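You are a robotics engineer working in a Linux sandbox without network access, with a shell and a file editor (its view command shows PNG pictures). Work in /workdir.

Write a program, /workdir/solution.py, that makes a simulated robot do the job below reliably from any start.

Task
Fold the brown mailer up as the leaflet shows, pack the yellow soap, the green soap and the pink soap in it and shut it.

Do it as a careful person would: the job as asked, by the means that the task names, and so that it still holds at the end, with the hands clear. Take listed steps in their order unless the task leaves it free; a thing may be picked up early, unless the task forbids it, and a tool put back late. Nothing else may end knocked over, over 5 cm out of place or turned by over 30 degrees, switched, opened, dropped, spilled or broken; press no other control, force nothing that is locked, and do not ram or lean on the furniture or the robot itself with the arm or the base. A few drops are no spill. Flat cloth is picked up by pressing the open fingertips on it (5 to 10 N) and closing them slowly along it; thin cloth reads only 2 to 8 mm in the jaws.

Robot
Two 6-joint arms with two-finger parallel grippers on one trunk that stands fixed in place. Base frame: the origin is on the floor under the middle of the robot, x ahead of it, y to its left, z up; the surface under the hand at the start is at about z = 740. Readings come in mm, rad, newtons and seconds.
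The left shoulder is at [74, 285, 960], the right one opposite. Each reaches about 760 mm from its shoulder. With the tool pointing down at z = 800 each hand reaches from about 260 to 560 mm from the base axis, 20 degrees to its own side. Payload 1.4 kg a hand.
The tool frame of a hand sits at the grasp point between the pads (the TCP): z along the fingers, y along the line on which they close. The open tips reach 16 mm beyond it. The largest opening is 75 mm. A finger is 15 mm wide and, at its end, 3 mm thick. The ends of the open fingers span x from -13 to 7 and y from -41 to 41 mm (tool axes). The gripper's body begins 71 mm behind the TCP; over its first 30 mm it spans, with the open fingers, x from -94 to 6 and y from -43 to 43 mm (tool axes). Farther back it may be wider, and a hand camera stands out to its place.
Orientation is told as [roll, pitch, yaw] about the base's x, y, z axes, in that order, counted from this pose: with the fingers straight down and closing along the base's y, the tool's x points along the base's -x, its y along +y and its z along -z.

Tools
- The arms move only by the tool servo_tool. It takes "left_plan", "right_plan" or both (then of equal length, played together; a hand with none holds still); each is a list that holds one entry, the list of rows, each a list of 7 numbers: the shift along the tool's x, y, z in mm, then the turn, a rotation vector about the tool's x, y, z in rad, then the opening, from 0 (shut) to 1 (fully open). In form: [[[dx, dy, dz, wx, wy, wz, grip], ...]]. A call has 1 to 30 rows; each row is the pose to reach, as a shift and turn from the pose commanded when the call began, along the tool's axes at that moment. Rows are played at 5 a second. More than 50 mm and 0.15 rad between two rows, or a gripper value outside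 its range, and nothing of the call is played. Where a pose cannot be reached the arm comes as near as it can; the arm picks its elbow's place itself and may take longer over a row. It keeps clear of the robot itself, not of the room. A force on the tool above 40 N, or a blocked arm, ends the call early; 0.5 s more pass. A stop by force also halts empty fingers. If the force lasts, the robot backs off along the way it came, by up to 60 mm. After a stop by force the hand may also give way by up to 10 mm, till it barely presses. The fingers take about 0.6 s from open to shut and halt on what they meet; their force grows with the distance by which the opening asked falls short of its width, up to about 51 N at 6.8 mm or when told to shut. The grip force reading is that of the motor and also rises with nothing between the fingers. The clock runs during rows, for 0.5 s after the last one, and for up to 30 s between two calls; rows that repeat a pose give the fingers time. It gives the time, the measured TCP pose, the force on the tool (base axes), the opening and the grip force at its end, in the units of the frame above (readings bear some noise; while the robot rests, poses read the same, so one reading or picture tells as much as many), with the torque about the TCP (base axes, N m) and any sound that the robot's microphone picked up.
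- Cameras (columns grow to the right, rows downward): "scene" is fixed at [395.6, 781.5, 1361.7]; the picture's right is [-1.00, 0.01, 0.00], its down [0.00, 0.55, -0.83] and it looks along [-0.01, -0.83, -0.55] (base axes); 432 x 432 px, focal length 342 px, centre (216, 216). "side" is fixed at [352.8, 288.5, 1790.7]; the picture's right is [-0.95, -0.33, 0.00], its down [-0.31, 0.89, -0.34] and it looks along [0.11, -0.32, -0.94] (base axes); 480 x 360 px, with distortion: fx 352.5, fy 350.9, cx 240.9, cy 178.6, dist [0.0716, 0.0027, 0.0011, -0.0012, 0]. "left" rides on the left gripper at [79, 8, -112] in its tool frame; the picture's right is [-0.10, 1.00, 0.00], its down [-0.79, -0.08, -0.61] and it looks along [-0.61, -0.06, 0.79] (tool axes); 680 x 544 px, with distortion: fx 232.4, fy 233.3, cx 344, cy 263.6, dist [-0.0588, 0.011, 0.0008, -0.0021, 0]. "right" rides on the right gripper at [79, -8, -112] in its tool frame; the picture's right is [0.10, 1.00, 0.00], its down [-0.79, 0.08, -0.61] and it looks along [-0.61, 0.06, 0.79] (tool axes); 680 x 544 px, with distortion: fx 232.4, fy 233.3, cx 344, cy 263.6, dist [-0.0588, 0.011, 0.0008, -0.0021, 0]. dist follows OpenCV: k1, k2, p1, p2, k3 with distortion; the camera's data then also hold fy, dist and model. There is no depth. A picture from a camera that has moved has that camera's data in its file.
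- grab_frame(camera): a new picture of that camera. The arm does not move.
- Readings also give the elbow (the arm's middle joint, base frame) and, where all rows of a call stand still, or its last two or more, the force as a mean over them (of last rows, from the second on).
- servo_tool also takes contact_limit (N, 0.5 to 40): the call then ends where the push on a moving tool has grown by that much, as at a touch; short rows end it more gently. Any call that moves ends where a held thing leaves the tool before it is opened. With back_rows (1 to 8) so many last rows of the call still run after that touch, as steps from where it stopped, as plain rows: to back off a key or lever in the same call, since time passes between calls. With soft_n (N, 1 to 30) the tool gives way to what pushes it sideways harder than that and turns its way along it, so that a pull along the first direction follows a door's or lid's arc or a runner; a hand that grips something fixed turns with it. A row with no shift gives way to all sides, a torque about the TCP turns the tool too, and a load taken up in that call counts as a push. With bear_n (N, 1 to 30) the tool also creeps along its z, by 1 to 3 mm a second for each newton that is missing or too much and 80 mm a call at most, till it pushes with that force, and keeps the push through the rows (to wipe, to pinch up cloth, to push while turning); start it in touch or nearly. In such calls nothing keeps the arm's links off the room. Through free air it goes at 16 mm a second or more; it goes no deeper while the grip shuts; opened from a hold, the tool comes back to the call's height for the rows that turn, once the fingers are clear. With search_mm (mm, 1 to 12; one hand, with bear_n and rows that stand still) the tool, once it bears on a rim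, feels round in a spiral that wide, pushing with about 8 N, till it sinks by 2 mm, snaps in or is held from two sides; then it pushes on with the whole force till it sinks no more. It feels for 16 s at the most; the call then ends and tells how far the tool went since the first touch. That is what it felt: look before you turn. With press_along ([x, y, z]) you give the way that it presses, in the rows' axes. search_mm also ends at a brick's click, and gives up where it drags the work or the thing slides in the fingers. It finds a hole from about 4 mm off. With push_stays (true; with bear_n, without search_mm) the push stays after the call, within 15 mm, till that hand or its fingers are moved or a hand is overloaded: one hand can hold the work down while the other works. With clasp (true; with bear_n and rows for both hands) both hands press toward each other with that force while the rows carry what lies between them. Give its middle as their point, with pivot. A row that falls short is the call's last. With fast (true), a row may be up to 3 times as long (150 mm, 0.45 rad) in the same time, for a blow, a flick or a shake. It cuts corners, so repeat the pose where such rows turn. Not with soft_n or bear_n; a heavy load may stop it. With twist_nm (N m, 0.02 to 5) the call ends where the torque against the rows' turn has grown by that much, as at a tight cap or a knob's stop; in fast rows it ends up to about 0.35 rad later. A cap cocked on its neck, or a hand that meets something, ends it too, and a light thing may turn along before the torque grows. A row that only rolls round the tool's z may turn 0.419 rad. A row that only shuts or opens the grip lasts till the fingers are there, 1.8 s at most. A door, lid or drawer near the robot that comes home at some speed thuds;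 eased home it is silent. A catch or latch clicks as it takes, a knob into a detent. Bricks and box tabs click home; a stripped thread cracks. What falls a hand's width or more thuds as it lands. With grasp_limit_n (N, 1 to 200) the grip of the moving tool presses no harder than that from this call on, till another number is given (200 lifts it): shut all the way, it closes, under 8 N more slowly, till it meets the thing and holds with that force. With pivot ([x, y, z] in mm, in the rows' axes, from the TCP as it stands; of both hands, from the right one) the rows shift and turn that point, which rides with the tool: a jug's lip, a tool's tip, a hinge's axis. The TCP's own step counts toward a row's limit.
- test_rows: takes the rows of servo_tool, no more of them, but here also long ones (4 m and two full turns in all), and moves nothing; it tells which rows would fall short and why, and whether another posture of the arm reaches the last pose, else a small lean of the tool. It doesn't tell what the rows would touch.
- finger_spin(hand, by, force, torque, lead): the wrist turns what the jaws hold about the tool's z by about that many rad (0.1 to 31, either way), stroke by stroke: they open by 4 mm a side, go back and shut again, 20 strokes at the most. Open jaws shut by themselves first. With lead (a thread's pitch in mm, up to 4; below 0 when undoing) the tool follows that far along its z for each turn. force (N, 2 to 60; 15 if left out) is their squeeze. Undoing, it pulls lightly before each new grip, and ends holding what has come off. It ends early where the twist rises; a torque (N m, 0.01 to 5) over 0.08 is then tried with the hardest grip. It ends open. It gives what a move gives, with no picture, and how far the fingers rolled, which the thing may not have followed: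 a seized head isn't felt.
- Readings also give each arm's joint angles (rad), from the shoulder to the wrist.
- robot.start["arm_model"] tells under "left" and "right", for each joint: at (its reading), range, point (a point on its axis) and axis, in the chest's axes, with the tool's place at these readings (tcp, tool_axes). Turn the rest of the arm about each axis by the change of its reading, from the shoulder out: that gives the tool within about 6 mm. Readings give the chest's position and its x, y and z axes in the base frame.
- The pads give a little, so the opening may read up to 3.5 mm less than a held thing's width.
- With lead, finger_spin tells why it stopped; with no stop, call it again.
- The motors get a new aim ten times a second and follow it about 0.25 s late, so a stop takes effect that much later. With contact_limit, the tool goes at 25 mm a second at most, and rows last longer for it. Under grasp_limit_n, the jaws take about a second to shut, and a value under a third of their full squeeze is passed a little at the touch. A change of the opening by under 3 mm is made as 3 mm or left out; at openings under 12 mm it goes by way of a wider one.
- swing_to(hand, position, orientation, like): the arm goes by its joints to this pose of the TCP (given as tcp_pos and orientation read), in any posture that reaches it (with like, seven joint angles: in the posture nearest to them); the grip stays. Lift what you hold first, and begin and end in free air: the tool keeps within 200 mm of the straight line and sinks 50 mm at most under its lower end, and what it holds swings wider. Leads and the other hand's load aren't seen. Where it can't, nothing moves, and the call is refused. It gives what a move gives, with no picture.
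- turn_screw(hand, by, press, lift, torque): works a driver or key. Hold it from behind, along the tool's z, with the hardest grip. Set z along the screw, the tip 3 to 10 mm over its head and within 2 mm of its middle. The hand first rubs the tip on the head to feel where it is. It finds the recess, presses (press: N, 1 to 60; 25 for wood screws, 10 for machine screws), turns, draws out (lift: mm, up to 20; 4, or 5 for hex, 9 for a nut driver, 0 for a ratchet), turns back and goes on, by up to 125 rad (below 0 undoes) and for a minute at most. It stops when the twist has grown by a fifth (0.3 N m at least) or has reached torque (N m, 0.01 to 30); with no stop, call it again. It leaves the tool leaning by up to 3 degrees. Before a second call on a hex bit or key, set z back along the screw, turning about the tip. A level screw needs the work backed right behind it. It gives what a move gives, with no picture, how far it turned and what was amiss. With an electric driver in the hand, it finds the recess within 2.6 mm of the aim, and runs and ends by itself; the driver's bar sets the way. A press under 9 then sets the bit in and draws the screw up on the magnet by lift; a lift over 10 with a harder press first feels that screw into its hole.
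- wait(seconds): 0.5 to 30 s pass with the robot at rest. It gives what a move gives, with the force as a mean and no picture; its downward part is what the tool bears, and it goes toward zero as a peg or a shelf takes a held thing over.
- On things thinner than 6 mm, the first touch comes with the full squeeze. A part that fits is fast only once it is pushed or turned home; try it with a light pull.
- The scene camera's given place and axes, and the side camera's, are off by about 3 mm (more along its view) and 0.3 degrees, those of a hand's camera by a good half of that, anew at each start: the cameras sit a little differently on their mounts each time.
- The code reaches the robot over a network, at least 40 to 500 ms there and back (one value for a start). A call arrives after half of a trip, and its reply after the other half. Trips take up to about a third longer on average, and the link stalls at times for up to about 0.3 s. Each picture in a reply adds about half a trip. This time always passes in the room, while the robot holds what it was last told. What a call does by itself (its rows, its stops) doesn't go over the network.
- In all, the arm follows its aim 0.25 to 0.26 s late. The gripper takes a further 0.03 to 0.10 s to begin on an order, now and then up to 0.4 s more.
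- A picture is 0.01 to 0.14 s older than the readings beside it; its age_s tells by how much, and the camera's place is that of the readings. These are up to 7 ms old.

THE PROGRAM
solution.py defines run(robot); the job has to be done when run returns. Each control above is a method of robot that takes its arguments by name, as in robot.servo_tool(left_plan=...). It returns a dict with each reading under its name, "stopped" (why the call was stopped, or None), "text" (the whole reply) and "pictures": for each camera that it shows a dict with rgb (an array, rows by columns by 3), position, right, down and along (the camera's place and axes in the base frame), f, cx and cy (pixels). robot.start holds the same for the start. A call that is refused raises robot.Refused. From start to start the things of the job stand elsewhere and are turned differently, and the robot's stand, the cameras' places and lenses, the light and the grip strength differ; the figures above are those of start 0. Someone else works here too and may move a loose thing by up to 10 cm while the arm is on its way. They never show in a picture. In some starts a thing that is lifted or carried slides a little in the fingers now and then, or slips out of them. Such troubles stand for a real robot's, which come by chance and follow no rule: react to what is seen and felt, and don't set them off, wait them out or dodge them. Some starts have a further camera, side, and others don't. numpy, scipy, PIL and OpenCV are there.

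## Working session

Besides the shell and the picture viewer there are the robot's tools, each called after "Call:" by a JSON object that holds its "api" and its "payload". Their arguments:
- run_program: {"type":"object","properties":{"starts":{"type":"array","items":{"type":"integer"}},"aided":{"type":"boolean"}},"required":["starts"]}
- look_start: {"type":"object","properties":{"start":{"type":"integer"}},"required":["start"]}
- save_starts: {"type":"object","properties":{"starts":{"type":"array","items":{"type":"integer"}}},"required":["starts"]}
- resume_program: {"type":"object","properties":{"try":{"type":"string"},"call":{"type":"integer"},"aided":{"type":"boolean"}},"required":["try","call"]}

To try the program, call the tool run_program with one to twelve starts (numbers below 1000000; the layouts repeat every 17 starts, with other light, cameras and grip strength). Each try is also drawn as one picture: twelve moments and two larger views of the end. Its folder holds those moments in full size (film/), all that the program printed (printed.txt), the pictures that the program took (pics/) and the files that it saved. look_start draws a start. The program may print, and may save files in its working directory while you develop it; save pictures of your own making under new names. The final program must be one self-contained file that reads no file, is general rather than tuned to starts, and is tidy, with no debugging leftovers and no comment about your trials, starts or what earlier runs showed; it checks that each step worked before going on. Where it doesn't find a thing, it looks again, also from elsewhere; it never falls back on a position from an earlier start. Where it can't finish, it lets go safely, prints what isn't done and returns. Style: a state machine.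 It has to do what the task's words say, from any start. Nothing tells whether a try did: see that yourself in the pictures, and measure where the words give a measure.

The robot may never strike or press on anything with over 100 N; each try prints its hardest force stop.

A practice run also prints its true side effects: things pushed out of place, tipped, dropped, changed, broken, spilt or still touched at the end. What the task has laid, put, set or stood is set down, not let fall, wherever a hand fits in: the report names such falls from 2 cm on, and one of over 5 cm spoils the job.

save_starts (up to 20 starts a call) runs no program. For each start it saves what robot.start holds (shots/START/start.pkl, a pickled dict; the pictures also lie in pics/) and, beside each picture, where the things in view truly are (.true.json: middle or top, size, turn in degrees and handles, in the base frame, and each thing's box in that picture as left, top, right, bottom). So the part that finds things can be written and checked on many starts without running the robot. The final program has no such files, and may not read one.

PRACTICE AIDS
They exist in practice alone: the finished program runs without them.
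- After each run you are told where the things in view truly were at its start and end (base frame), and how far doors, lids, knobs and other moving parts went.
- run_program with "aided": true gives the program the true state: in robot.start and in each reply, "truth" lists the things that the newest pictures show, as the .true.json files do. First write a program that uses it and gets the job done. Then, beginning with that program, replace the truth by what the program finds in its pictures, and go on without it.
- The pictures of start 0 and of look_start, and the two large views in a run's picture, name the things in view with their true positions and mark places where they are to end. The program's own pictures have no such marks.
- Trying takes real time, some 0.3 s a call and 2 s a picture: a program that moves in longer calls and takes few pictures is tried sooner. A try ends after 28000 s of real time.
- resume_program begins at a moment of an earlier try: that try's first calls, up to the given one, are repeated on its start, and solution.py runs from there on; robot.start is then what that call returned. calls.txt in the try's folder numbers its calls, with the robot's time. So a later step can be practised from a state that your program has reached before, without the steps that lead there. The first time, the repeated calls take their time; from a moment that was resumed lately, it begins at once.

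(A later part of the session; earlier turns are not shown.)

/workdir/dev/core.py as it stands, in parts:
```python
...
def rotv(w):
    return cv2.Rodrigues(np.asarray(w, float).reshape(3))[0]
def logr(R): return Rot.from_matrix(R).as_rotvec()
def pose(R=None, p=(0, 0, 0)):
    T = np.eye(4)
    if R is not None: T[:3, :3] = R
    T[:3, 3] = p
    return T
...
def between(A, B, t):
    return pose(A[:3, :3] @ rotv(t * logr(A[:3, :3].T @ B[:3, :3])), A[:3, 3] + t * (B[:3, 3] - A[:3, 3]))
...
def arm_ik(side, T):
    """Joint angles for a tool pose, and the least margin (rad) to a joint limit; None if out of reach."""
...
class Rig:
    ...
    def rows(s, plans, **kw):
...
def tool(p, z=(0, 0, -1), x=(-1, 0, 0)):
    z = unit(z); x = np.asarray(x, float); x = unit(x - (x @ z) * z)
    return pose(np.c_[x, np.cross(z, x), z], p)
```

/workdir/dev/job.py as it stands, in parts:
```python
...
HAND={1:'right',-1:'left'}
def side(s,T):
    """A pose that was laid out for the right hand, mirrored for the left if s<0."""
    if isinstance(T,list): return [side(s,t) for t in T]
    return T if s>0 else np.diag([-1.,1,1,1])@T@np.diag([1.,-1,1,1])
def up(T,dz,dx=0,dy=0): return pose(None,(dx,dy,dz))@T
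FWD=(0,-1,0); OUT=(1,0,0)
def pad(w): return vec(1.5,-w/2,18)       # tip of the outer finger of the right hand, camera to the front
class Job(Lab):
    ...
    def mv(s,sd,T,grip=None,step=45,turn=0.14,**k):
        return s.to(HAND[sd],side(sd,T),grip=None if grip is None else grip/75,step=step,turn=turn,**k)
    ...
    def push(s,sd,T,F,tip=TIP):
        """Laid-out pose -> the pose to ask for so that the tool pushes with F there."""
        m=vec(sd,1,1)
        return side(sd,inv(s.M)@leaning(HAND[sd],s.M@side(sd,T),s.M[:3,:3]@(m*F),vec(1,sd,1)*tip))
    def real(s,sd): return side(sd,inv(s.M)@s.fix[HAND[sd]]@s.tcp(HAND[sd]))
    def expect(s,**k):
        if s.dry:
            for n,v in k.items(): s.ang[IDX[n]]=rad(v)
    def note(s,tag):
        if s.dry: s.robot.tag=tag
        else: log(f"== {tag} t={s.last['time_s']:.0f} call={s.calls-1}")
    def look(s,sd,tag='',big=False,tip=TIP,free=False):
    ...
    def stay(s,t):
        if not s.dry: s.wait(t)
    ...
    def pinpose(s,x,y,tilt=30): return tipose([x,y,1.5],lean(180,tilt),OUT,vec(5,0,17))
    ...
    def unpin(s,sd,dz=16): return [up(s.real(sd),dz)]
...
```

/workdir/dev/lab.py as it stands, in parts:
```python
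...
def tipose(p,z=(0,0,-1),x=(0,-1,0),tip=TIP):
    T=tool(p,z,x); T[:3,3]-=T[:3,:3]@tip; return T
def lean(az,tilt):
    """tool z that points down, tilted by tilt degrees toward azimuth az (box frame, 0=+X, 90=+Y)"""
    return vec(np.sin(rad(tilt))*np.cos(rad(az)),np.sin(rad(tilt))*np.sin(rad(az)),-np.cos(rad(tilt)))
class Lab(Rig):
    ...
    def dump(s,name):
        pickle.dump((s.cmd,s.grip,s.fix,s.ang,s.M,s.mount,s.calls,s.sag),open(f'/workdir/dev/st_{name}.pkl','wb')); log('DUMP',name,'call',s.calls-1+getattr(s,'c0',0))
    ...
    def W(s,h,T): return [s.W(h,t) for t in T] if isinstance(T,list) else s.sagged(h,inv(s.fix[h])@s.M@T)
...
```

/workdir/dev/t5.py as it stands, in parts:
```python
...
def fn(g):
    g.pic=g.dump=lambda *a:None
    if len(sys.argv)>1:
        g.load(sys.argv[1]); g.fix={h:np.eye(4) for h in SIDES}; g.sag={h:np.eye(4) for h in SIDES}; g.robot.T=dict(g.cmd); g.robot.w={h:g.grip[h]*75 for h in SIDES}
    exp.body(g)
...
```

```bash
cd /workdir; cat dev/track.py dev/dbg.py dev/plan.py dev/dry.py dev/t5.py dev/show.py dev/last.sh tools.py; ls runs | tail -3
```

```text
from model import *
from scipy.ndimage import gaussian_filter1d
NH = len(NAMES)

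class View:
    """A picture, with the grippers masked out; fix is the world-frame correction of the camera's pose."""
    def __init__(s, cam, hands, own=None, fix=None):
        s.cam, s.own = cam, own
        s.img = cv2.GaussianBlur(cam.rgb.astype(np.float32), (0, 0), 0.6)
        s.fix = np.eye(4) if fix is None else fix.copy()
        s.centre = hands[own][0][:3, 3] if own else cam.p
        block = np.zeros(cam.rgb.shape[:2], np.uint8)
        for h, (T, width, fix_h) in hands.items():
            parts = hand_parts(width)
            layer = np.zeros_like(block)
            for part in (parts[:-1] if h == own else parts):
                P = apply(T if h == own else inv(s.fix) @ fix_h @ T, part)
                P = P[(P - cam.p) @ cam.R[:, 2] > 5]
                if len(P) > 2:
                    cv2.fillConvexPoly(layer, cv2.convexHull(np.clip(cam.project(P), -2000, 3000).astype(np.int32)), 1)
            block |= cv2.dilate(layer, np.ones((5, 5), np.uint8))
        s.block = block
    def eye(s): return apply(s.fix, s.cam.p)
    def project(s, P): return s.cam.project(apply(inv(s.fix), P))
    def colours(s, uv):
        uv = uv.astype(np.float32)
        return (cv2.remap(s.img, uv[..., 0], uv[..., 1], cv2.INTER_LINEAR, borderMode=cv2.BORDER_REPLICATE),
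                cv2.remap(s.block, uv[..., 0], uv[..., 1], cv2.INTER_NEAREST, borderMode=cv2.BORDER_CONSTANT, borderValue=1))

def rim(view, F):
    """The cut edges that the camera should see: sample numbers, places on the near face, picture places and normals."""
    k = np.nonzero(RIM_HINGE == 0)[0]
    eye = view.eye(); G = F[RIM_PANEL[k]]
    P = np.einsum('nij,nj->ni', G[:, :3, :3], RIM_P[k]) + G[:, :3, 3]
    out = np.einsum('nij,nj->ni', G[:, :3, :3], RIM_OUT[k]); nz = G[:, :3, 2]
    sight = eye - P; dist = np.linalg.norm(sight, axis=1); sight /= dist[:, None]
    face = (nz * sight).sum(1)
    P = P + nz * (HALF * np.sign(face))[:, None]
    hits = cast(F, eye, P); hits[RIM_PANEL[k], np.arange(len(k))] = np.inf
    uv = view.project(P)
    tg = view.project(P + np.cross(nz, out)) - uv
    scale = np.linalg.norm(tg, axis=1)
    n = np.c_[tg[:, 1], -tg[:, 0]] / np.maximum(scale, 1e-6)[:, None]
    n *= np.sign(((view.project(P + out) - uv) * n).sum(1))[:, None]
    H, W = view.block.shape
    ahead = -sight @ (view.fix[:3, :3] @ view.cam.R[:, 2])
    ok = (hits.min(0) > 1 - 1.0 / dist) & (np.abs(face) > 0.12) & (ahead > 0.4) & (scale > 0.12)
    ok &= (uv[:, 0] > 3) & (uv[:, 0] < W - 4) & (uv[:, 1] > 3) & (uv[:, 1] < H - 4)
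    beyond = cast(F, eye, P + 5 * out); beyond[RIM_PANEL[k], np.arange(len(k))] = np.inf
    on_card = np.isfinite(beyond.min(0)) | (RIM_PANEL[k] == 0)
    cut_seen = (out * sight).sum(1) * view.cam.f[0] / dist * 2 * HALF > 0.8
    return k[ok], P[ok], uv[ok], n[ok], on_card[ok], cut_seen[ok], scale[ok]

def find_edges(view, F, reach):
    k, P, uv, n, on_card, cut_seen, scale = rim(view, F)
    if len(k) == 0: return None
    s = np.arange(-reach - 4, reach + 4.01, 0.5)
    line = uv[:, None] + n[:, None] * s[None, :, None]
    tg = np.c_[-n[:, 1], n[:, 0]][:, None] * np.clip(scale, 0.6, 2)[:, None, None]
    C, blocked = view.colours(line)
    C = (C + view.colours(line + tg)[0] + view.colours(line - tg)[0]) / 3
    inside, outside = C[:, 3:-13], C[:, 13:-3]
    warm = lambda c: (c[..., 0] - c[..., 2]) / (c[..., 0] + c[..., 2] + 20)
    level = np.maximum(inside[..., 0], outside[..., 0]) + 25
    drop = -2 * gaussian_filter1d(C[..., 0] - 0.35 * C[..., 2], 1.2, axis=1, order=1)[:, 8:-8] / level
    is_card = np.clip((warm(inside) - 0.03) / 0.08, 0, 1)
    to_mat = np.clip((0.02 - np.minimum(warm(outside), warm(C[:, 16:]))) / 0.08, 0, 1)
    score = np.where(on_card[:, None], np.where(cut_seen[:, None], drop, np.abs(drop) * 0.7), np.maximum(drop, 0) * (0.4 + 1.6 * to_mat)) * is_card
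    free = cv2.dilate(blocked, np.ones((1, 9), np.uint8))[:, 8:-8] == 0
    s = s[8:-8]
    peak = np.zeros_like(free); peak[:, 1:-1] = (score[:, 1:-1] >= score[:, :-2]) & (score[:, 1:-1] > score[:, 2:])
    score = np.where(free & peak & (score > 0.02), np.sqrt(np.clip(score / 0.15, 0, 1)), 0)
    best = np.argsort(-score, axis=1)[:, :4]
    return dict(k=k, P=P, uv=uv, n=n, off=s[best], w=np.take_along_axis(score, best, 1), seen=free[:, len(s) // 2])

def shift(x, centre): return pose(rotv(x[3:]), centre + x[:3] - rotv(x[3:]) @ centre)

def fit(views, T, ang, box_sd, ang_sd, cam_sd, reaches=(16, 10, 6, 4, 3)):
    """Fits the box's pose, its hinges and the cameras to the edges; each sd is that of the prior (0: fixed)."""
    sd = np.r_[box_sd, ang_sd, np.concatenate(cam_sd)].astype(float)
    free = sd > 0
    x = np.zeros(len(sd)); T0, ang0, fix0 = T.copy(), np.array(ang, float), [v.fix.copy() for v in views]
    for reach in reaches:
        F = frames(T, ang)
        axes = np.einsum('kij,kj->ki', F[:, :3, :3], AXIS); piv = np.einsum('kij,kj->ki', F[:, :3, :3], PIVOT) + F[:, :3, 3]
        Js, offs, ws, found = [], [], [], []
        for i, v in enumerate(views):
            e = find_edges(v, F, reach); found.append(e)
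            if e is None: continue
            P, n = e['P'], e['n']
            g = np.stack([((v.project(P + 0.1 * a) - e['uv']) * n).sum(1) * 10 for a in np.eye(3)], 1)
            J = np.zeros((len(P), len(sd)))
            J[:, :3], J[:, 3:6] = g, np.cross(P - T[:3, 3], g)
            J[:, 6:6 + NH] = np.einsum('nki,ki->nk', np.cross(P[:, None] - piv, g[:, None]), axes) * MOVES[RIM_PANEL[e['k']]]
            c = 6 + NH + 6 * i
            J[:, c:c + 3], J[:, c + 3:c + 6] = -g, -np.cross(P - apply(v.fix, v.centre), g)
            Js.append(J); offs.append(e['off']); ws.append(e['w'])
        if not Js: break
        J, off, w = np.vstack(Js)[:, free], np.vstack(offs), np.vstack(ws)
        d = np.zeros(free.sum()); prior = 1 / sd[free] ** 2
        for width in np.geomspace(reach * 0.7, max(0.8, reach * 0.2), 6):
            r = off - (J @ d)[:, None]
            like = w * np.exp(-0.5 * (r / width) ** 2)
            share = like / (like.sum(1, keepdims=True) + 0.15) * w
            tot = share.sum(1); aim = (share * off).sum(1) / (tot + 1e-9)
            wt = tot / (4 * max(1.0, width / 2) ** 2)
            Hs = (J * wt[:, None]).T @ J + np.diag(prior)
            d = np.linalg.solve(Hs, J.T @ (wt * aim) - prior * x[free])
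        x[free] += d
        T = shift(x[:6], T0[:3, 3]) @ T0; ang = ang0 + x[6:6 + NH]
        for i, v in enumerate(views):
            v.fix = shift(x[6 + NH + 6 * i:][:6], apply(fix0[i], v.centre)) @ fix0[i]
    post = np.zeros(len(sd))
    if Js: post[free] = np.sqrt(np.diag(np.linalg.inv(Hs)))
    F = frames(T, ang); hit, seen = np.zeros((len(views), NH)), np.zeros((len(views), NH))
    for i, v in enumerate(views):
        e = find_edges(v, F, 3)
        if e is None: continue
        good = (e['w'] * (np.abs(e['off']) <= 1.5)).max(1)
        np.add.at(hit[i], RIM_PANEL[e['k']], good * e['seen']); np.add.at(seen[i], RIM_PANEL[e['k']], e['seen'])
    return dict(T=T, ang=ang, sd=post, hit=hit, seen=seen, x=x)

def nominal_mount(h):
    s = 1 if h == 'left' else -1
    U, _, V = np.linalg.svd(np.array([[-0.0977 * s, -0.787, -0.6092], [0.9952, -0.0771 * s, -0.0598 * s], [0, -0.6122, 0.7907]]))
    return pose(U @ V, (79, 8 * s, -112))

def find_mount(h, cam, width):
    """Where the hand camera sits on its gripper, from the outline of the open fingers; and the share of it seen."""
    zo, zi = np.arange(12, -45, -4.0), np.arange(10, -22, -4.0)
    yo = np.interp(-zo, [-12, 8, 12, 44], [2.88, 6.45, 7.25, 20.66])
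    xi = vec(-9.2, -12.9, -16.3, -19.1, -21.7, -24.1, -26.5, -29.4)
    P, D, G = [], [], []
    for s in (-1, 1):
        y = s * width / 2 - 0.2
        for z, t, dt in zip(zo, yo, np.gradient(yo, zo)): P.append((6.8, y + s * t, z)); D.append((0, s, 0)); G.append((0, s * dt, 1))
        for z, x in zip(zi, xi): P.append((x, y, z)); D.append((-1, 0, 0)); G.append((0.8, 0, 1))
        for _ in range(2): P.append((6.3, y + s * 1.1, 15.4)); D.append((0, 0, 1)); G.append((0, 1, 0))
    P, D, G = np.array(P), np.array(D), np.array(G)
    N = nominal_mount(h); cam = cam.placed(N); img = cam.rgb.astype(np.float32).sum(2); x = np.zeros(3)
    for reach in (7, 4, 2):
        cam.p = N[:3, 3] + x
        uv = cam.project(P); t = cam.project(P + 0.5 * G) - uv
        n = np.c_[t[:, 1], -t[:, 0]] / np.linalg.norm(t, axis=1)[:, None]
        n *= np.sign(((cam.project(P + 0.1 * D) - uv) * n).sum(1))[:, None]
        s = np.arange(-reach - 2, reach + 2.01, 0.1)
        L = (uv[:, None] + n[:, None] * s[None, :, None]).astype(np.float32)
        rise = gaussian_filter1d(cv2.remap(img, L[..., 0], L[..., 1], cv2.INTER_LINEAR), 7, axis=1, order=1)[:, 20:-20] * 10
        off, w = s[20:-20][rise.argmax(1)], np.clip(rise.max(1) / 40, 0, 1) ** 2
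        J = -np.stack([((cam.project(P + 0.1 * a) - uv) * n).sum(1) * 10 for a in np.eye(3)], 1)
        d = np.zeros(3)
        for soft in (3, 2, 1, 0.5, 0.5):
            ww = w / (1 + ((off - J @ d) / soft) ** 2)
            d = np.linalg.solve((J * ww[:, None]).T @ J + 0.02 * np.eye(3), J.T @ (ww * off) - 0.02 * x)
        x += d
    return pose(N[:3, :3], N[:3, 3] + x), ww.mean()
from track import *
from PIL import Image
import pickle
TN={'front wall':'front','back wall':'back','lid':'lid','tuck flap':'tuck'}
for s,k in (('left','L'),('right','R')):
    for a,b in (('front ear','fear'),('back ear','bear'),('lid wing','wing'),('outer wall','outer'),('wall top','top'),('inner wall','inner')): TN[s+' '+a]=b+k
def log(*a):
    with open('log.txt','a') as f: print(*a,file=f)
np.set_printoptions(precision=1,suppress=True,linewidth=200)
def true_state(truth,ang=None):
    ang=np.zeros(NH) if ang is None else ang.copy()
    for n,t in truth.items():
        if n in TN: ang[IDX[TN[n]]]=rad(t['now'])
    m=truth.get('brown mailer')
    T=None if m is None else pose(rotv(EZ*rad(m['yaw'])),m['centre'][:2]+[741.5 if m["centre"][2]<743 else m["centre"][2]])
    return T,ang
def tstr(truth):
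    m=truth.get('brown mailer')
    return (f"box({m['centre'][0]:.0f},{m['centre'][1]:.0f},{m['centre'][2]:.0f},{m['yaw']:.0f}) tilt={m['tilt']} " if m else '')+' '.join(f"{TN[n]}={t['now']:.0f}" for n,t in sorted(truth.items(),key=lambda a:IDX.get(TN.get(a[0]),0)) if n in TN)
def astr(ang): return ' '.join(f'{n}={deg(a):.0f}' for n,a in zip(NAMES[1:],ang[1:]))
def overlay(v,T,ang,z=2):
    im=cv2.resize((255*(v.cam.rgb/255.)**.8).astype(np.uint8),None,fx=z,fy=z,interpolation=cv2.INTER_CUBIC)
    e=find_edges(v,frames(T,ang),3)
    if e is not None:
        good=(e['w']*(np.abs(e['off'])<=1.5)).max(1)
        for p,g,s in zip(e['uv'],good,e['seen']):
            if s: cv2.circle(im,tuple(np.round((p+.5)*z-.5).astype(int).tolist()),1,(0,255,0) if g>0.3 else (255,0,0),-1)
    return im
def imsave(p,i): Image.fromarray(i).save(p)
from lab import *
import functools
def _grid():
    g=np.stack(np.meshgrid(np.arange(-240,240,3.),np.arange(-120,276,3.)),-1).reshape(-1,2); g=np.c_[g,np.zeros(len(g))]
    k=panel_at(g); ok=k!=255
    return np.vstack([g[ok],RIM_P]),np.r_[k[ok],RIM_PANEL]
GP,GK=_grid()
@functools.lru_cache(200)
def planes(w): return [np.unique(ConvexHull(p).equations.round(4),axis=0) for p in hand_parts(w)[:-1]+[np.array([(a,b,c) for a in (-20,75) for b in (-7,7) for c in (-126,-112)],float)]]
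def angs(**k):
    a=np.zeros(NH)
    for n,v in k.items():
        for m in ([n] if n in IDX else [n+'L',n+'R']): a[IDX[m]]=rad(v)
    return a
def card_points(ang):
    F=frames(np.eye(4),ang); G=F[GK]
    return np.einsum('nij,nj->ni',G[:,:3,:3],GP)+G[:,:3,3]
def gaps(h,T,w,ang,M,tipfree=0):
    """clearance per panel of hand+arm at box-frame pose T; table; plate; joint margin"""
    P=card_points(ang); Q=apply(inv(T),P); w=round(w)
    d=np.min([(Q@e[:,:3].T+e[:,3]).max(1) for e in planes(w)[(1 if tipfree else 0):4]+planes(w)[(5 if tipfree else 4):]],0)
    B=arm_balls(h,M@T,w); q,m=arm_ik(h,M@T)
    low=min(apply(T,p)[:,2].min() for i,p in enumerate(hand_parts(w)[:-1]) if i not in (0,4))+1.5
    if B is not None:
        b=B[[1,15,16,17,18,19,20,21]].copy(); b[:,:3]=apply(inv(M),b[:,:3])
        d=np.minimum(d,(np.linalg.norm(P[:,None]-b[:,:3],axis=2)-b[:,3]).min(1))
        low=min(low,(b[:,2]-b[:,3]).min()+1.5)
    per=np.full(NH,999.); np.minimum.at(per,GK,d-1.5)
    return dict(per=per,low=low,body=body_gap(B),margin=deg(m),B=B,q=q)
def tell(tag,h,T,w,ang,Ms,other=None,lim=12):
    rs=[gaps(h,T,w,ang,M) for M in Ms]
    per=np.min([r['per'] for r in rs],0)
    o='' if other is None else ' other '+str([round(balls_gap(r['B'],arm_balls('left' if h=='right' else 'right',M@other[0],other[1]))) for r,M in zip(rs,Ms)])
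    print(tag,'marg',[round(r['margin']) for r in rs],'plate',round(min(r['body'] for r in rs)),'low',round(min(r['low'] for r in rs)),o,' '.join(f'{n}:{v:.0f}' for n,v in zip(NAMES,per) if v<lim))
def BM(x,y,yaw=-90): return pose(rotv(EZ*rad(yaw)),(x,y,741.5))
def draw(ang,hands,eye=(250,-450,420),at=(0,0,60),f=800,size=(520,420),M=None):
    eye=vec(*eye); al=unit(vec(*at)-eye); r=unit(np.cross(al,EZ)); c=Cam(dict(position=eye,right=r,down=np.cross(al,r),along=al,f=f,cx=size[0]/2,cy=size[1]/2))
    img=np.full((size[1],size[0],3),(90,130,170),np.uint8); zb=np.full(img.shape[:2],1e9)
    uu,vv=np.meshgrid(np.arange(size[0]),np.arange(size[1])); D=np.stack([(uu-c.c[0])/f,(vv-c.c[1])/f,np.ones(uu.shape)],-1)@c.R.T
    def poly(P,col):
        n=np.cross(P[1]-P[0],P[2]-P[0]); 
        if np.linalg.norm(n)<1e-6: return
        n=unit(n); m=np.zeros(zb.shape,np.uint8); cv2.fillPoly(m,[c.project(P).round().astype(np.int32)],1); k=m>0
        z=((P[0]-eye)@n)/(D[k]@n+1e-9); ok=z<zb[k]; idx=tuple(a[ok] for a in np.nonzero(k))
        zb[idx]=z[ok]; img[idx]=np.array(col)*(0.55+0.45*abs(n@unit((.3,-.5,.8))))
    for G,p in zip(frames(np.eye(4),ang),POLY): poly(apply(G,p),(235,185,130))
    for T,w in hands:
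        for p in hand_parts(w):
            for s in ConvexHull(p).simplices: poly(apply(T,p[s]),(110,110,115))
    return img
def show(ims,cols=3):
    import sys; sys.path.insert(0,'/workdir'); import tools; tools.save('/workdir/tmp/m.png',tools.montage(ims,min(cols,len(ims))))
from plan import *
import dbg,lab,job,collections
class Fake:
    dry=True
    class Refused(Exception): pass
    def __init__(s,M):
        s.T={'left':tool([273,30,985]),'right':tool([338,-204,953])}; s.w={h:75 for h in SIDES}; s.M=M; s.t=0; s.tag=''; s.rep=collections.OrderedDict(); s.start=s.reply(); s.frames=[]; s.n=0
    def reply(s):
        r=dict(text='',stopped=None,time_s=s.t)
        for h in SIDES: r.update({h+'_tcp_pos':s.T[h][:3,3],h+'_orientation':to_rpy(s.T[h][:3,:3]),h+'_gripper_width':s.w[h],h+'_wrist_force':np.zeros(3),h+'_grip_force':0})
        return r
    def wait(s,seconds): s.t+=seconds; return s.reply()
    def servo_tool(s,left_plan=None,right_plan=None,**k):
        P={h:p[0] for h,p in (('left',left_plan),('right',right_plan)) if p}; T0=dict(s.T); n=len(next(iter(P.values()))); s.n+=1
        worst={}
        for i in range(n):
            for h,p in P.items(): s.T[h]=T0[h]@pose(rotv(p[i][3:6]),p[i][:3]); s.w[h]=p[i][6]*75
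            if i%2 and i<n-1: continue
            M=s.job.M
            for h in P:
                r=gaps(h,inv(M)@s.T[h],s.w[h],s.job.ang,M,tipfree=1); o='left' if h=='right' else 'right'
                vals=dict(marg=r['margin'],plate=r['body'],low=r['low'],other=balls_gap(r['B'],arm_balls(o,s.T[o],s.w[o])),**dict(zip(NAMES,r['per'])))
                for k_,v in vals.items(): worst[k_]=min(worst.get(k_,999),v)
        s.rep[(s.n,s.tag,''.join(h[0] for h in P))]=worst; s.t+=n*.2+.7
        s.frames.append((s.n,s.job.ang.copy(),[(inv(s.job.M)@s.T[h],s.w[h]) for h in SIDES]))
        return s.reply()
def dry(fn,Ms,lim=4,only=None):
    lab.log=job.log=lambda *a:None
    reps=[]
    for M in Ms:
        f=Fake(M); g=job.Job(f); g.M=M; fn(g); reps.append(f.rep)
    for key in reps[0]:
        if only and key[1] not in only: continue
        out=[]
        for k in reps[0][key]:
            v=[r[key][k] for r in reps if key in r]
            if min(v)<(8 if k in('marg','plate','low','other') else lim): out.append(f"{k}:{[round(x) for x in v] if k in ('marg','plate','other') else round(min(v))}")
        if out: print(*key,' '.join(out))
    print('time',f.t,'calls',f.n)
    return f
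from dry import *
import exp,sys
def fn(g):
    g.pic=g.dump=lambda *a:None
    if len(sys.argv)>1:
        g.load(sys.argv[1]); g.fix={h:np.eye(4) for h in SIDES}; g.sag={h:np.eye(4) for h in SIDES}; g.robot.T=dict(g.cmd); g.robot.w={h:g.grip[h]*75 for h in SIDES}
    exp.body(g)
dry(fn,[BM(371,-9,-105)])
import sys; sys.path.insert(0,'/workdir')
from tools import *
a=sys.argv[1:]
d=sorted(glob.glob('/workdir/runs/*'))[-1]
if a and a[0].startswith('r'): d=glob.glob(f'/workdir/runs/{a.pop(0)[1:]}*')[0]
fs=sorted(glob.glob(d+'/v*.png'))
if a: fs=[fs[int(i)] for i in a]
ims=[load(f) for f in fs]
ims=[i[:400,40:640] if i.shape[0]==544 else (i[16:416] if i.shape[0]==432 else i) for i in ims]
for f,i in zip(fs,ims): cv2.putText(i,f[-7:-4],(4,16),0,.6,(255,255,0),2)
save('/workdir/tmp/m.png',montage(ims,min(3,len(ims))))
#!/bin/bash
d=$(ls -d /workdir/runs/* | tail -1); echo $d; cat $d/log.txt; tail -n 12 $d/printed.txt
import json,glob,pickle,numpy as np,cv2
from PIL import Image
def montage(imgs,cols,scale=1.0):
    h=max(i.shape[0] for i in imgs);w=max(i.shape[1] for i in imgs)
    rows=(len(imgs)+cols-1)//cols
    M=np.zeros((rows*h,cols*w,3),np.uint8)
    for k,i in enumerate(imgs):
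        M[(k//cols)*h:(k//cols)*h+i.shape[0],(k%cols)*w:(k%cols)*w+i.shape[1]]=i[...,:3]
    if scale!=1: M=cv2.resize(M,None,fx=scale,fy=scale,interpolation=cv2.INTER_AREA if scale<1 else cv2.INTER_CUBIC)
    return M
def save(p,i): Image.fromarray(i).save(p)
def load(p): return np.array(Image.open(p).convert('RGB'))
def start(s): return pickle.load(open(f'/workdir/shots/{s}/start.pkl','rb'))
def truth(s):
    T={}
    for f in glob.glob(f'/workdir/shots/{s}/pics/*.true.json'):
        for t in json.load(open(f))['things']: T[t['name']]=t
    return T
030_start0
031_start0
032_start0
```

View /workdir/start0/pics/000_scene.png

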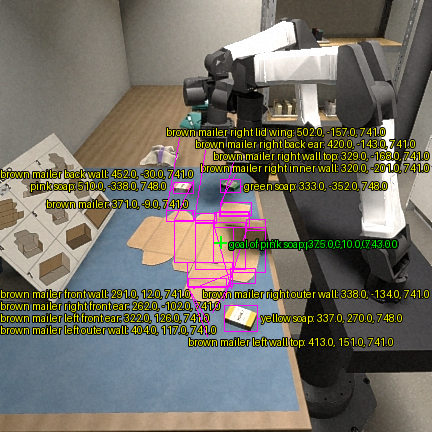

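View /workdir/start0/pics/000_right.png

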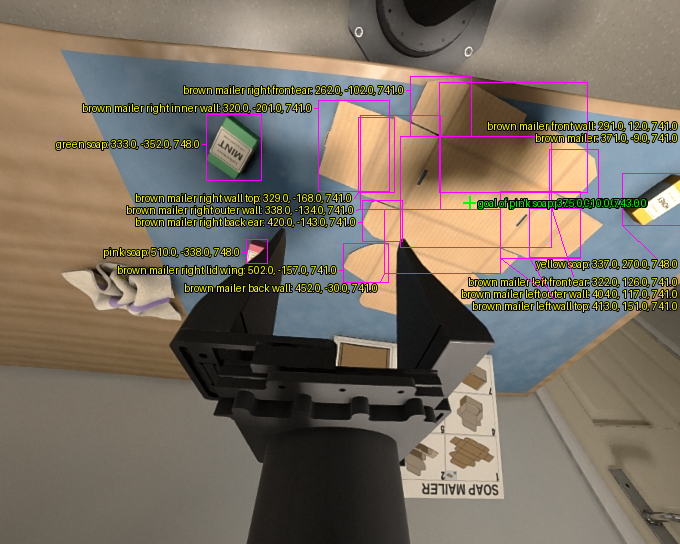

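```bash
cd /workdir; cat >> dev/job.py <<'EOF'
    # ---- two hands
    def both(s,fn,grip=None,step=45,turn=0.14,hands=(1,-1),hold=0,**k):
        G={}
        for sd in hands:
            T=fn(sd) if callable(fn) else fn
            G[HAND[sd]]=s.W(HAND[sd],side(sd,T if isinstance(T,list) else [T]))
        return s.both_w(G,grip,step,turn,hold,**k)
    def both_w(s,G,grip=None,step=45,turn=0.14,hold=0,**k):
        plans={h:[] for h in G}; A={h:s.cmd[h] for h in G}; g0={h:s.grip[h] for h in G}
        for i in range(len(next(iter(G.values())))):
            n=max(1,*[int(np.ceil(max(gap(A[h],G[h][i])[0]/step,gap(A[h],G[h][i])[1]/turn)-1e-6)) for h in G])
            for h in G:
                if arm_ik(h,G[h][i])[1]<0: log('  unreachable',h,i,G[h][i][:3,3])
                if isinstance(grip,list): gs=np.linspace(g0[h],grip[i]/75,n+1)[1:]; g0[h]=gs[-1]
                else: gs=[s.grip[h] if grip is None else grip/75]*n
                plans[h]+=[(between(A[h],G[h][i],(j+1)/n),gs[j]) for j in range(n)]; A[h]=G[h][i]
        return s.rows({h:p+[p[-1]]*hold for h,p in plans.items()},**k)
    def looks(s,*a,**k):
        for sd in (1,-1): s.look(sd,*a,**k)
EOF
cat > dev/ops.py <<'EOF'
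from job import *
c,n=lambda a:np.cos(rad(a)),lambda a:np.sin(rad(a))
def pin(s,sd,x,y,w,tilt=30,lift=True,f=20):
    T=s.pinpose(x,y,tilt)
    s.mv(sd,(s.unpin(sd,22) if lift else [])+[up(T,12)],grip=w); s.look(sd,'near',True,free=True)
    s.mv(sd,[up(T,0),between(up(T,-f/2),s.push(sd,T,vec(0,0,-f)),.5)],step=9); s.look(sd,'pinned')
def drag(s,goal,first=False):
    s.note('drag')
    turn=logr(goal[:3,:3]@s.M[:3,:3].T)[2]
    u=rotv(-EZ*0)@EX
    P=lambda z,f=0: (lambda sd: s.push(sd,tipose([110,20,z],lean(180,8),FWD),vec(0,0,-f)))
    if first:
        s.both(P(110),grip=75); s.looks('first',True,free=True)
    s.both(P(18),grip=0); s.looks('low',free=True)
    s.both(lambda sd:[P(1.5)(sd),P(-3,7)(sd)],step=8); s.looks('down')
    M0=s.M.copy(); G={}
    for sd in (1,-1):
        G[HAND[sd]]=[]
        for t in (.25,.5,.75,1):
            s.M=between(M0,goal,t); G[HAND[sd]].append(s.W(HAND[sd],side(sd,P(-3,7)(sd))))
    s.M=goal if s.dry else M0
    s.both_w(G,step=12,turn=.06); s.looks('dragged',True)
    s.both(lambda sd:up(s.real(sd),30))
def ears(s,e,over=163):
    y=e*76; name=('bear' if e>0 else 'fear'); s.note(name); tip=pad(30)
    def path(pts): return lambda sd:[s.push(sd,tipose([x,y,z],lean(180,10),FWD,tip),vec(*(F or (0,0,0))),tip) for x,z,*F in pts]
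    s.both(path([(149,30),(149,16)]),grip=30); s.looks('pry',tip=tip,free=True)
    s.both(path([(148,3),(148,-1,0,0,-4),(143,-1,-6,0,-4)]),step=7)
    s.both(path([(95+48*c(a),48*n(a)-2+a/30,-6+3*n(a),0,1.5*c(a)) for a in np.arange(6,73,6)]),step=8); s.looks('72',tip=tip)
    E=lambda a,l,f: (95+l*c(a)+1.5*n(a),l*n(a)-1.5*c(a),-f*n(a),0,f*c(a))
    s.both(path([E(76,41,2),E(85,36,2.5),E(100,36,2.5),E(115,36,3),E(130,36,3),E(145,36,4),E(over,36,4)]),step=12); s.looks('over',tip=tip)
    s.stay(5); s.both(path([(62,30),(75,65)])); s.expect(**{name+'L':95,name+'R':95}); s.looks('off',tip=tip,free=True)
EOF
cat > dev/exp.py <<'EOF'
from ops import *
def body(s):
    s.rows({h:s.path(h,tool([300,sg*230,940]),step=45) for h,sg in (('left',1),('right',-1))})
    drag(s,pose(rotv(EZ*rad(-90)),(s.M[0,3]-5,0,741.5)),True); s.dump('a')
    ears(s,1); s.dump('b')
def run(robot):
    s=Job(robot); body(s)
EOF
cd dev; python3 t5.py
```

```text
time 19.300000000000004 calls 11
```

Call:
{"api": "run_program", "payload": {"starts": [0], "aided": true}}

```text
start 0: the program ran to its end; ended at 32 s after 28 calls; force stops 0; side effects: none; picture: runs/033_start0/film.png
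truly, at the start (base frame, mm): brown mailer middle [371.0, -9.0, 741.0], turned -105.0 degrees; yellow soap middle [337.0, 270.0, 748.0], turned -115.0 degrees; brown mailer inside top [375.0, -10.0, 743.0], turned -105.0 degrees; green soap middle [333.0, -352.0, 748.0], turned -125.0 degrees; pink soap middle [510.0, -338.0, 748.0], turned -106.0 degrees; brown mailer right inner wall middle [320.0, -201.0, 741.0], turned to -0.0 degrees (shut 90.0, open 0.0); brown mailer right wall top middle [329.0, -168.0, 741.0], turned to -0.0 degrees (shut 90.0, open 0.0); brown mailer right outer wall middle [338.0, -134.0, 741.0], turned to -0.0 degrees (shut 90.0, open 0.0); brown mailer right back ear middle [420.0, -143.0, 741.0], turned to 0.0 degrees (shut 90.0, open 0.0); brown mailer front wall middle [291.0, 12.0, 741.0], turned to 0.0 degrees (shut 90.0, open 0.0); brown mailer right front ear middle [262.0, -102.0, 741.0], turned to -0.0 degrees (shut 90.0, open 0.0); brown mailer left front ear middle [322.0, 126.0, 741.0], turned to -0.0 degrees (shut 90.0, open 0.0); brown mailer right lid wing middle [502.0, -157.0, 741.0], turned to 0.0 degrees (shut 90.0, open 0.0); brown mailer left outer wall middle [404.0, 117.0, 741.0], turned to -0.0 degrees (shut 90.0, open 0.0); brown mailer back wall middle [452.0, -30.0, 741.0], turned to -0.0 degrees (shut 90.0, open 0.0); brown mailer left wall top middle [413.0, 151.0, 741.0], turned to -0.0 degrees (shut 90.0, open 0.0)
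truly, at the end (base frame, mm): brown mailer middle [369.0, -7.0, 742.0], turned -104.0 degrees; yellow soap middle [337.0, 270.0, 748.0], turned -115.0 degrees; brown mailer inside top [373.0, -8.0, 743.0], turned -104.0 degrees; green soap middle [333.0, -352.0, 748.0], turned -125.0 degrees; pink soap middle [510.0, -338.0, 748.0], turned -106.0 degrees; brown mailer right back ear middle [420.0, -139.0, 751.0], turned to 25.7 degrees (shut 90.0, open 0.0); brown mailer left back ear middle [477.0, 84.0, 752.0], turned to 26.8 degrees (shut 90.0, open 0.0); brown mailer back wall middle [450.0, -28.0, 742.0], turned to -0.0 degrees (shut 90.0, open 0.0); brown mailer right lid wing middle [501.0, -155.0, 742.0], turned to 0.0 degrees (shut 90.0, open 0.0); brown mailer left outer wall middle [402.0, 119.0, 742.0], turned to -0.0 degrees (shut 90.0, open 0.0); brown mailer right outer wall middle [337.0, -133.0, 742.0], turned to 0.0 degrees (shut 90.0, open 0.0); brown mailer lid middle [529.0, -48.0, 742.0], turned to 0.0 degrees (shut 90.0, open 0.0); brown mailer left lid wing middle [556.0, 58.0, 742.0], turned to 0.0 degrees (shut 90.0, open 0.0); brown mailer left wall top middle [411.0, 153.0, 742.0], turned to 0.0 degrees (shut 90.0, open 0.0); brown mailer right wall top middle [328.0, -167.0, 742.0], turned to 0.0 degrees (shut 90.0, open 0.0); brown mailer left inner wall middle [419.0, 185.0, 742.0], turned to 0.0 degrees (shut 90.0, open 0.0)
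truly, parts that move: brown mailer right inner wall turns from 90 (shut) to 0 (open) degrees: -0 at the start, -0 to -0 on the way, -0 at the end; brown mailer right wall top turns from 90 (shut) to 0 (open) degrees: -0 at the start, -0 to -0 on the way, 0 at the end; brown mailer right outer wall turns from 90 (shut) to 0 (open) degrees: -0 at the start, -0 to -0 on the way, 0 at the end; brown mailer right back ear turns from 90 (shut) to 0 (open) degrees: 0 at the start, 0 to 25.7 on the way, 25.7 at the end; brown mailer front wall turns from 90 (shut) to 0 (open) degrees: 0 at the start, 0 to 0 on the way, 0 at the end; brown mailer right front ear turns from 90 (shut) to 0 (open) degrees: -0 at the start, -0 to -0 on the way, 0 at the end; brown mailer left front ear turns from 90 (shut) to 0 (open) degrees: -0 at the start, -0 to -0 on the way, 0 at the end; brown mailer right lid wing turns from 90 (shut) to 0 (open) degrees: 0 at the start, 0 to 0 on the way, 0 at the end
```

```bash
cd /workdir; dev/last.sh; python3 dev/show.py 6 8 9 10 12 14
```

```text
/workdir/runs/033_start0
== drag t=2 call=1
  mount right [  81.8   -7.2 -114.6] 0.75
v00 first r [115.4  20.3 111.8] F [0.2 0.4 0.2] w75 hit0.89 d 2.7 sag [ 1.1  2.4 -0.5] box(371,-9,741,-105)
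  mount left [  75.4    6.6 -109.4] 0.85
v01 first l [112.3  21.8 112.5] F [-0.9 -5.7 -0.8] w75 hit0.87 d 2.4 sag [-1.9 -0.3 -0.7] box(371,-9,741,-105)
v02 low r [109.1  19.5  18.7] F [ 0.1 -0.3  1. ] w0 hit0.90 d 2.3 sag [ 2.9  3.1 -1.5] box(371,-9,741,-105)
v03 low l [113.   15.4  18.1] F [-0.1 -1.2  1.9] w0 hit0.89 d 2.7 sag [ 1.9 -1.8 -2.4] box(371,-9,741,-105)
v04 down r [108.6  19.5   1.1] F [ 1.8  3.  17. ] w0 hit0.90 d 1.9 box(371,-9,741,-105)
v05 down l [111.4  20.3   1.1] F [-1.  -3.7 11.7] w0 hit0.88 d 2.6 box(371,-9,741,-105)
v06 dragged r [110.2  19.5   1.7] F [ 6.7 -4.3 14.7] w0 hit0.88 d 1.6 box(371,-9,741,-105)
v07 dragged l [112.3  20.    1.3] F [-1.9  6.8 13.1] w0 hit0.93 d 3.3 box(371,-9,741,-105)
DUMP a call 14
== bear t=13 call=14
v08 pry r [145.4  78.2  14.3] F [-0.1 -0.9  1.4] w30 hit0.94 d 3.7 sag [ 1.9  2.2 -2.2] box(371,-8,742,-104)
v09 pry l [150.5  77.3  11.1] F [ 0.5 -4.3  1. ] w30 hit0.93 d 5.1 sag [-2.3 -0.7 -1.1] box(371,-8,742,-104)
v10 72 r [104.1  78.4  46.3] F [ 1.7 -0.9  1.1] w30 hit0.90 d 1.3 box(369,-7,742,-104) bearL=27 bearR=26
v11 72 l [99.9 78.5 45.9] F [-1.8 -7.9  0.6] w30 hit0.92 d 3.8 box(369,-7,742,-104) bearL=27 bearR=26
v12 over r [56.8 75.3 11.9] F [ 2.4 -2.2  1.1] w30 hit0.93 d 1.5 box(369,-7,742,-104) bearL=27 bearR=26
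v13 over l [56.  75.  11.4] F [-0.5 -0.5  1.6] w30 hit0.92 d 3.2 box(369,-7,742,-104) bearL=27 bearR=26
v14 off r [68.5 77.6 58.9] F [-1.5  2.3 -0.6] w30 hit0.94 d 2.9 sag [-3.7 -3.2  2.8] box(369,-7,742,-104) bearL=27 bearR=26
v15 off l [68.9 70.  59.7] F [-0.1  1.  -1.2] w30 hit0.93 d 5.6 sag [-1.1  4.   4.3] box(369,-7,742,-104) bearL=27 bearR=26
DUMP b call 28
```

```bash
cd /workdir; python3 - <<'EOF'
import re
t=open('dev/ops.py').read()
t=t.replace("s.both(lambda sd:[P(1.5)(sd),P(-3,7)(sd)],step=8); s.looks('down')","s.both(lambda sd:[P(1.5)(sd),P(-1,4)(sd)],step=8)")
t=t.replace("side(sd,P(-3,7)(sd))))\n","side(sd,P(-1,4)(sd))))\n        G[HAND[sd]]+=[s.W(HAND[sd],side(sd,P(z)(sd))) for z in (-1,0.5,2,3.5,5,7,30)]\n")
t=t.replace("s.looks('dragged',True)\n    s.both(lambda sd:up(s.real(sd),30))","s.looks('dragged',True,free=True)")
t=t[:t.index('def ears')]+'''
def tips(s,y,tip,pts):
    """pts: x, z, tilt, force x, force z"""
    return lambda sd:[s.push(sd,tipose([x,y,z],lean(180,t),FWD,tip),vec(F[0],0,F[1]) if F else np.zeros(3),tip) for x,z,t,*F in pts]
def pry(s,y,x0,L,rise=30,**k):
    tip=pad(30); X=x0+L
    s.both(tips(s,y,tip,[(X+7,30,10),(X+7,16,10)]),grip=30,**k); s.looks('pry',tip=tip,free=True)
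    s.both(tips(s,y,tip,[(X+6,3,10),(X+6,-1,10,0,-3),(X,-1,10,-5,-3)]+[(x0+np.sqrt(L*L-z*z),z-2,10,-4,0) for z in np.arange(4,rise+1,4)]+[(X+8,rise,10)]),step=7,**k)
    s.both(tips(s,y,tip,[(X+8,14,20)]),**k); s.looks('pried',tip=tip,free=True)
def ears(s,e,over=163):
    y=e*76; name=('bear' if e>0 else 'fear'); s.note(name); tip=pad(30)
    pry(s,y,95,48.2,36); s.expect(**{name+'L':20,name+'R':20})
    A=lambda a: (95+48*c(a)-11*n(20),48*n(a)-11*c(20),20,-2*n(a)-1,1)
    E=lambda a,l,f: (95+l*c(a)+1.5*n(a),l*n(a)-1.5*c(a),np.interp(a,[90,150],[20,10]),-f*n(a),f*c(a))
    s.both(tips(s,y,tip,[(148,4,20)]+[A(a) for a in np.arange(18,71,8)]),step=10); s.looks('66',tip=tip)
    s.both(tips(s,y,tip,[E(76,37,2),E(88,36,2.5),E(100,36,2.5),E(115,36,3),E(130,36,3),E(145,36,4),E(over,36,4)]),step=12); s.looks('over',tip=tip)
    s.stay(5); s.both(tips(s,y,tip,[(62,30,10),(75,65,10)])); s.expect(**{name+'L':95,name+'R':95}); s.looks('off',tip=tip,free=True)
'''
open('dev/ops.py','w').write(t)
EOF
cd dev; python3 t5.py
```

```text
time 23.300000000000008 calls 11
```

Call:
{"api": "run_program", "payload": {"starts": [0], "aided": true}}

```text
start 0: the program ran to its end; ended at 35 s after 28 calls; force stops 0; side effects: none; picture: runs/034_start0/film.png
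truly, at the start (base frame, mm): brown mailer middle [371.0, -9.0, 741.0], turned -105.0 degrees; yellow soap middle [337.0, 270.0, 748.0], turned -115.0 degrees; brown mailer inside top [375.0, -10.0, 743.0], turned -105.0 degrees; green soap middle [333.0, -352.0, 748.0], turned -125.0 degrees; pink soap middle [510.0, -338.0, 748.0], turned -106.0 degrees; brown mailer right inner wall middle [320.0, -201.0, 741.0], turned to -0.0 degrees (shut 90.0, open 0.0); brown mailer right wall top middle [329.0, -168.0, 741.0], turned to -0.0 degrees (shut 90.0, open 0.0); brown mailer right outer wall middle [338.0, -134.0, 741.0], turned to -0.0 degrees (shut 90.0, open 0.0); brown mailer right back ear middle [420.0, -143.0, 741.0], turned to 0.0 degrees (shut 90.0, open 0.0); brown mailer front wall middle [291.0, 12.0, 741.0], turned to 0.0 degrees (shut 90.0, open 0.0); brown mailer right front ear middle [262.0, -102.0, 741.0], turned to -0.0 degrees (shut 90.0, open 0.0); brown mailer left front ear middle [322.0, 126.0, 741.0], turned to -0.0 degrees (shut 90.0, open 0.0); brown mailer right lid wing middle [502.0, -157.0, 741.0], turned to 0.0 degrees (shut 90.0, open 0.0); brown mailer left outer wall middle [404.0, 117.0, 741.0], turned to -0.0 degrees (shut 90.0, open 0.0); brown mailer back wall middle [452.0, -30.0, 741.0], turned to -0.0 degrees (shut 90.0, open 0.0); brown mailer left wall top middle [413.0, 151.0, 741.0], turned to -0.0 degrees (shut 90.0, open 0.0)
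truly, at the end (base frame, mm): brown mailer middle [354.0, -77.0, 742.0], turned -101.0 degrees; yellow soap middle [337.0, 270.0, 748.0], turned -115.0 degrees; brown mailer inside top [358.0, -77.0, 743.0], turned -101.0 degrees; green soap middle [333.0, -352.0, 748.0], turned -125.0 degrees; pink soap middle [510.0, -338.0, 748.0], turned -106.0 degrees; brown mailer right back ear middle [413.0, -198.0, 761.0], turned to 58.1 degrees (shut 90.0, open 0.0); brown mailer back wall middle [436.0, -93.0, 742.0], turned to -0.0 degrees (shut 90.0, open 0.0); brown mailer left back ear middle [457.0, 20.0, 752.0], turned to 28.2 degrees (shut 90.0, open 0.0); brown mailer lid middle [516.0, -109.0, 742.0], turned to 0.0 degrees (shut 90.0, open 0.0); brown mailer left lid wing middle [537.0, -1.0, 742.0], turned to 0.1 degrees (shut 90.0, open 0.0); brown mailer right lid wing middle [494.0, -217.0, 742.0], turned to 0.6 degrees (shut 90.0, open 0.0); brown mailer right outer wall middle [329.0, -204.0, 742.0], turned to 0.6 degrees (shut 90.0, open 0.0); brown mailer left outer wall middle [380.0, 51.0, 742.0], turned to 0.1 degrees (shut 90.0, open 0.0); brown mailer right wall top middle [322.0, -238.0, 742.0], turned to 0.0 degrees (shut 90.0, open 0.0); brown mailer left wall top middle [387.0, 85.0, 742.0], turned to 0.0 degrees (shut 90.0, open 0.0); brown mailer front wall middle [273.0, -60.0, 742.0], turned to 0.1 degrees (shut 90.0, open 0.0)
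truly, parts that move: brown mailer right inner wall turns from 90 (shut) to 0 (open) degrees: -0 at the start, -0 to -0 on the way, 0 at the end; brown mailer right wall top turns from 90 (shut) to 0 (open) degrees: -0 at the start, -0 to -0 on the way, 0 at the end; brown mailer right outer wall turns from 90 (shut) to 0 (open) degrees: -0 at the start, -0 to 0.6 on the way, 0.6 at the end; brown mailer right back ear turns from 90 (shut) to 0 (open) degrees: 0 at the start, 0 to 96.6 on the way, 58.1 at the end; brown mailer front wall turns from 90 (shut) to 0 (open) degrees: 0 at the start, 0 to 0.1 on the way, 0.1 at the end; brown mailer right front ear turns from 90 (shut) to 0 (open) degrees: -0 at the start, -0 to -0 on the way, 0 at the end; brown mailer left front ear turns from 90 (shut) to 0 (open) degrees: -0 at the start, -0 to 0.2 on the way, 0.2 at the end; brown mailer right lid wing turns from 90 (shut) to 0 (open) degrees: 0 at the start, 0 to 0.6 on the way, 0.6 at the end
```

```bash
cd /workdir; dev/last.sh
```

```text
/workdir/runs/034_start0
== drag t=2 call=1
  mount right [  81.8   -7.2 -114.6] 0.76
v00 first r [117.   18.  112.1] F [ 2.9 -3.2 -0.7] w75 hit0.88 d 2.5 sag [ 4.4  3.8 -0.7] box(371,-9,741,-105)
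  mount left [  75.4    6.7 -109.4] 0.86
v01 first l [113.3  21.9 112.2] F [-0.6 -4.2 -0.7] w75 hit0.87 d 3.8 sag [-3.9  0.3 -0.4] box(371,-9,741,-105)
v02 low r [108.9  19.8  18.9] F [ 0.2 -0.3  0.6] w0 hit0.89 d 2.1 sag [ 5.4  4.2 -2.3] box(371,-9,741,-105)
v03 low l [111.8  17.5  19.2] F [-0.2 -0.6  1.4] w0 hit0.90 d 6.0 sag [ 3.7 -3.3 -2.9] box(371,-9,741,-105)
v04 dragged r [97.3 34.  25.2] F [ 0.1  0.4 -2.8] w0 hit0.89 d 2.3 sag [-0.5 -0.4  2.2] box(368,-4,742,-97)
v05 dragged l [112.9   0.4  26. ] F [ 0.2  0.8 -2.3] w0 hit0.92 d 8.1 sag [-0.2  0.7  2.8] box(368,-4,742,-97)
DUMP a call 11
== bear t=11 call=11
v06 pry r [150.1  78.4  21. ] F [-0.4 -0.3  1.7] w30 hit0.93 d 2.2 sag [-1.   0.5 -2.7] box(368,-4,742,-97)
v07 pry l [155.9  79.5  21.1] F [-1.3 -4.4  0.7] w30 hit0.92 d 3.9 sag [-2.1 -1.  -1.7] box(368,-4,742,-97)
v08 pried r [153.   70.2   9.7] F [-0.5  3.4 -1.1] w30 hit0.93 d 2.3 sag [2.5 2.3 1.1] box(366,-5,742,-98) bearL=13 bearR=14
v09 pried l [149.   74.4  13.6] F [ 0.8 -3.6  0.4] w30 hit0.92 d 4.1 sag [ 1.9 -2.3 -0.3] box(366,-5,742,-98) bearL=13 bearR=14
v10 66 r [92.7 78.4 31.2] F [ 2.4 -0.3 -2. ] w30 hit0.90 d 3.4 box(365,-19,742,-99) bearL=48 bearR=96
v11 66 l [124.   77.3  26.1] F [-1.7  0.  -2.2] w30 hit0.88 d 5.7 box(365,-19,742,-99) bearL=49 bearR=97
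v12 over r [-9.7 81.7 16.8] F [ 2.7 -3.3  0.6] w30 hit0.89 d 4.0 box(354,-77,741,-101) bearL=24 bearR=58 wingR=1
v13 over l [115.   79.   11.9] F [-2.5 -7.1  1. ] w30 hit0.83 d 2.5 box(354,-77,742,-101) bearL=24 bearR=58 wingR=1
  unreachable left 0 [442.8 -50.4 791.4]
  unreachable left 1 [445.  -37.8 826.5]
   > left hand out of reach, approached as far as the arm can: row 2 (row 2: the arm can't take that pose from this posture; short by 6.0 mm and 0.0 rad)
v14 off r [59.8 76.6 26.4] F [-1.8  3.8 -1. ] w30 hit0.94 d 1.8 sag [ -0.9 -13.5  37.5] box(354,-77,742,-101) bearL=28 bearR=58 wingR=1 outerR=1
v15 off l [59.3 80.5 29.5] F [-0.1 -2.9  0.8] w30 hit0.94 d 4.5 sag [0. 0. 0.] box(354,-77,742,-101) bearL=28 bearR=58 wingR=1 outerR=1
DUMP b call 28
```

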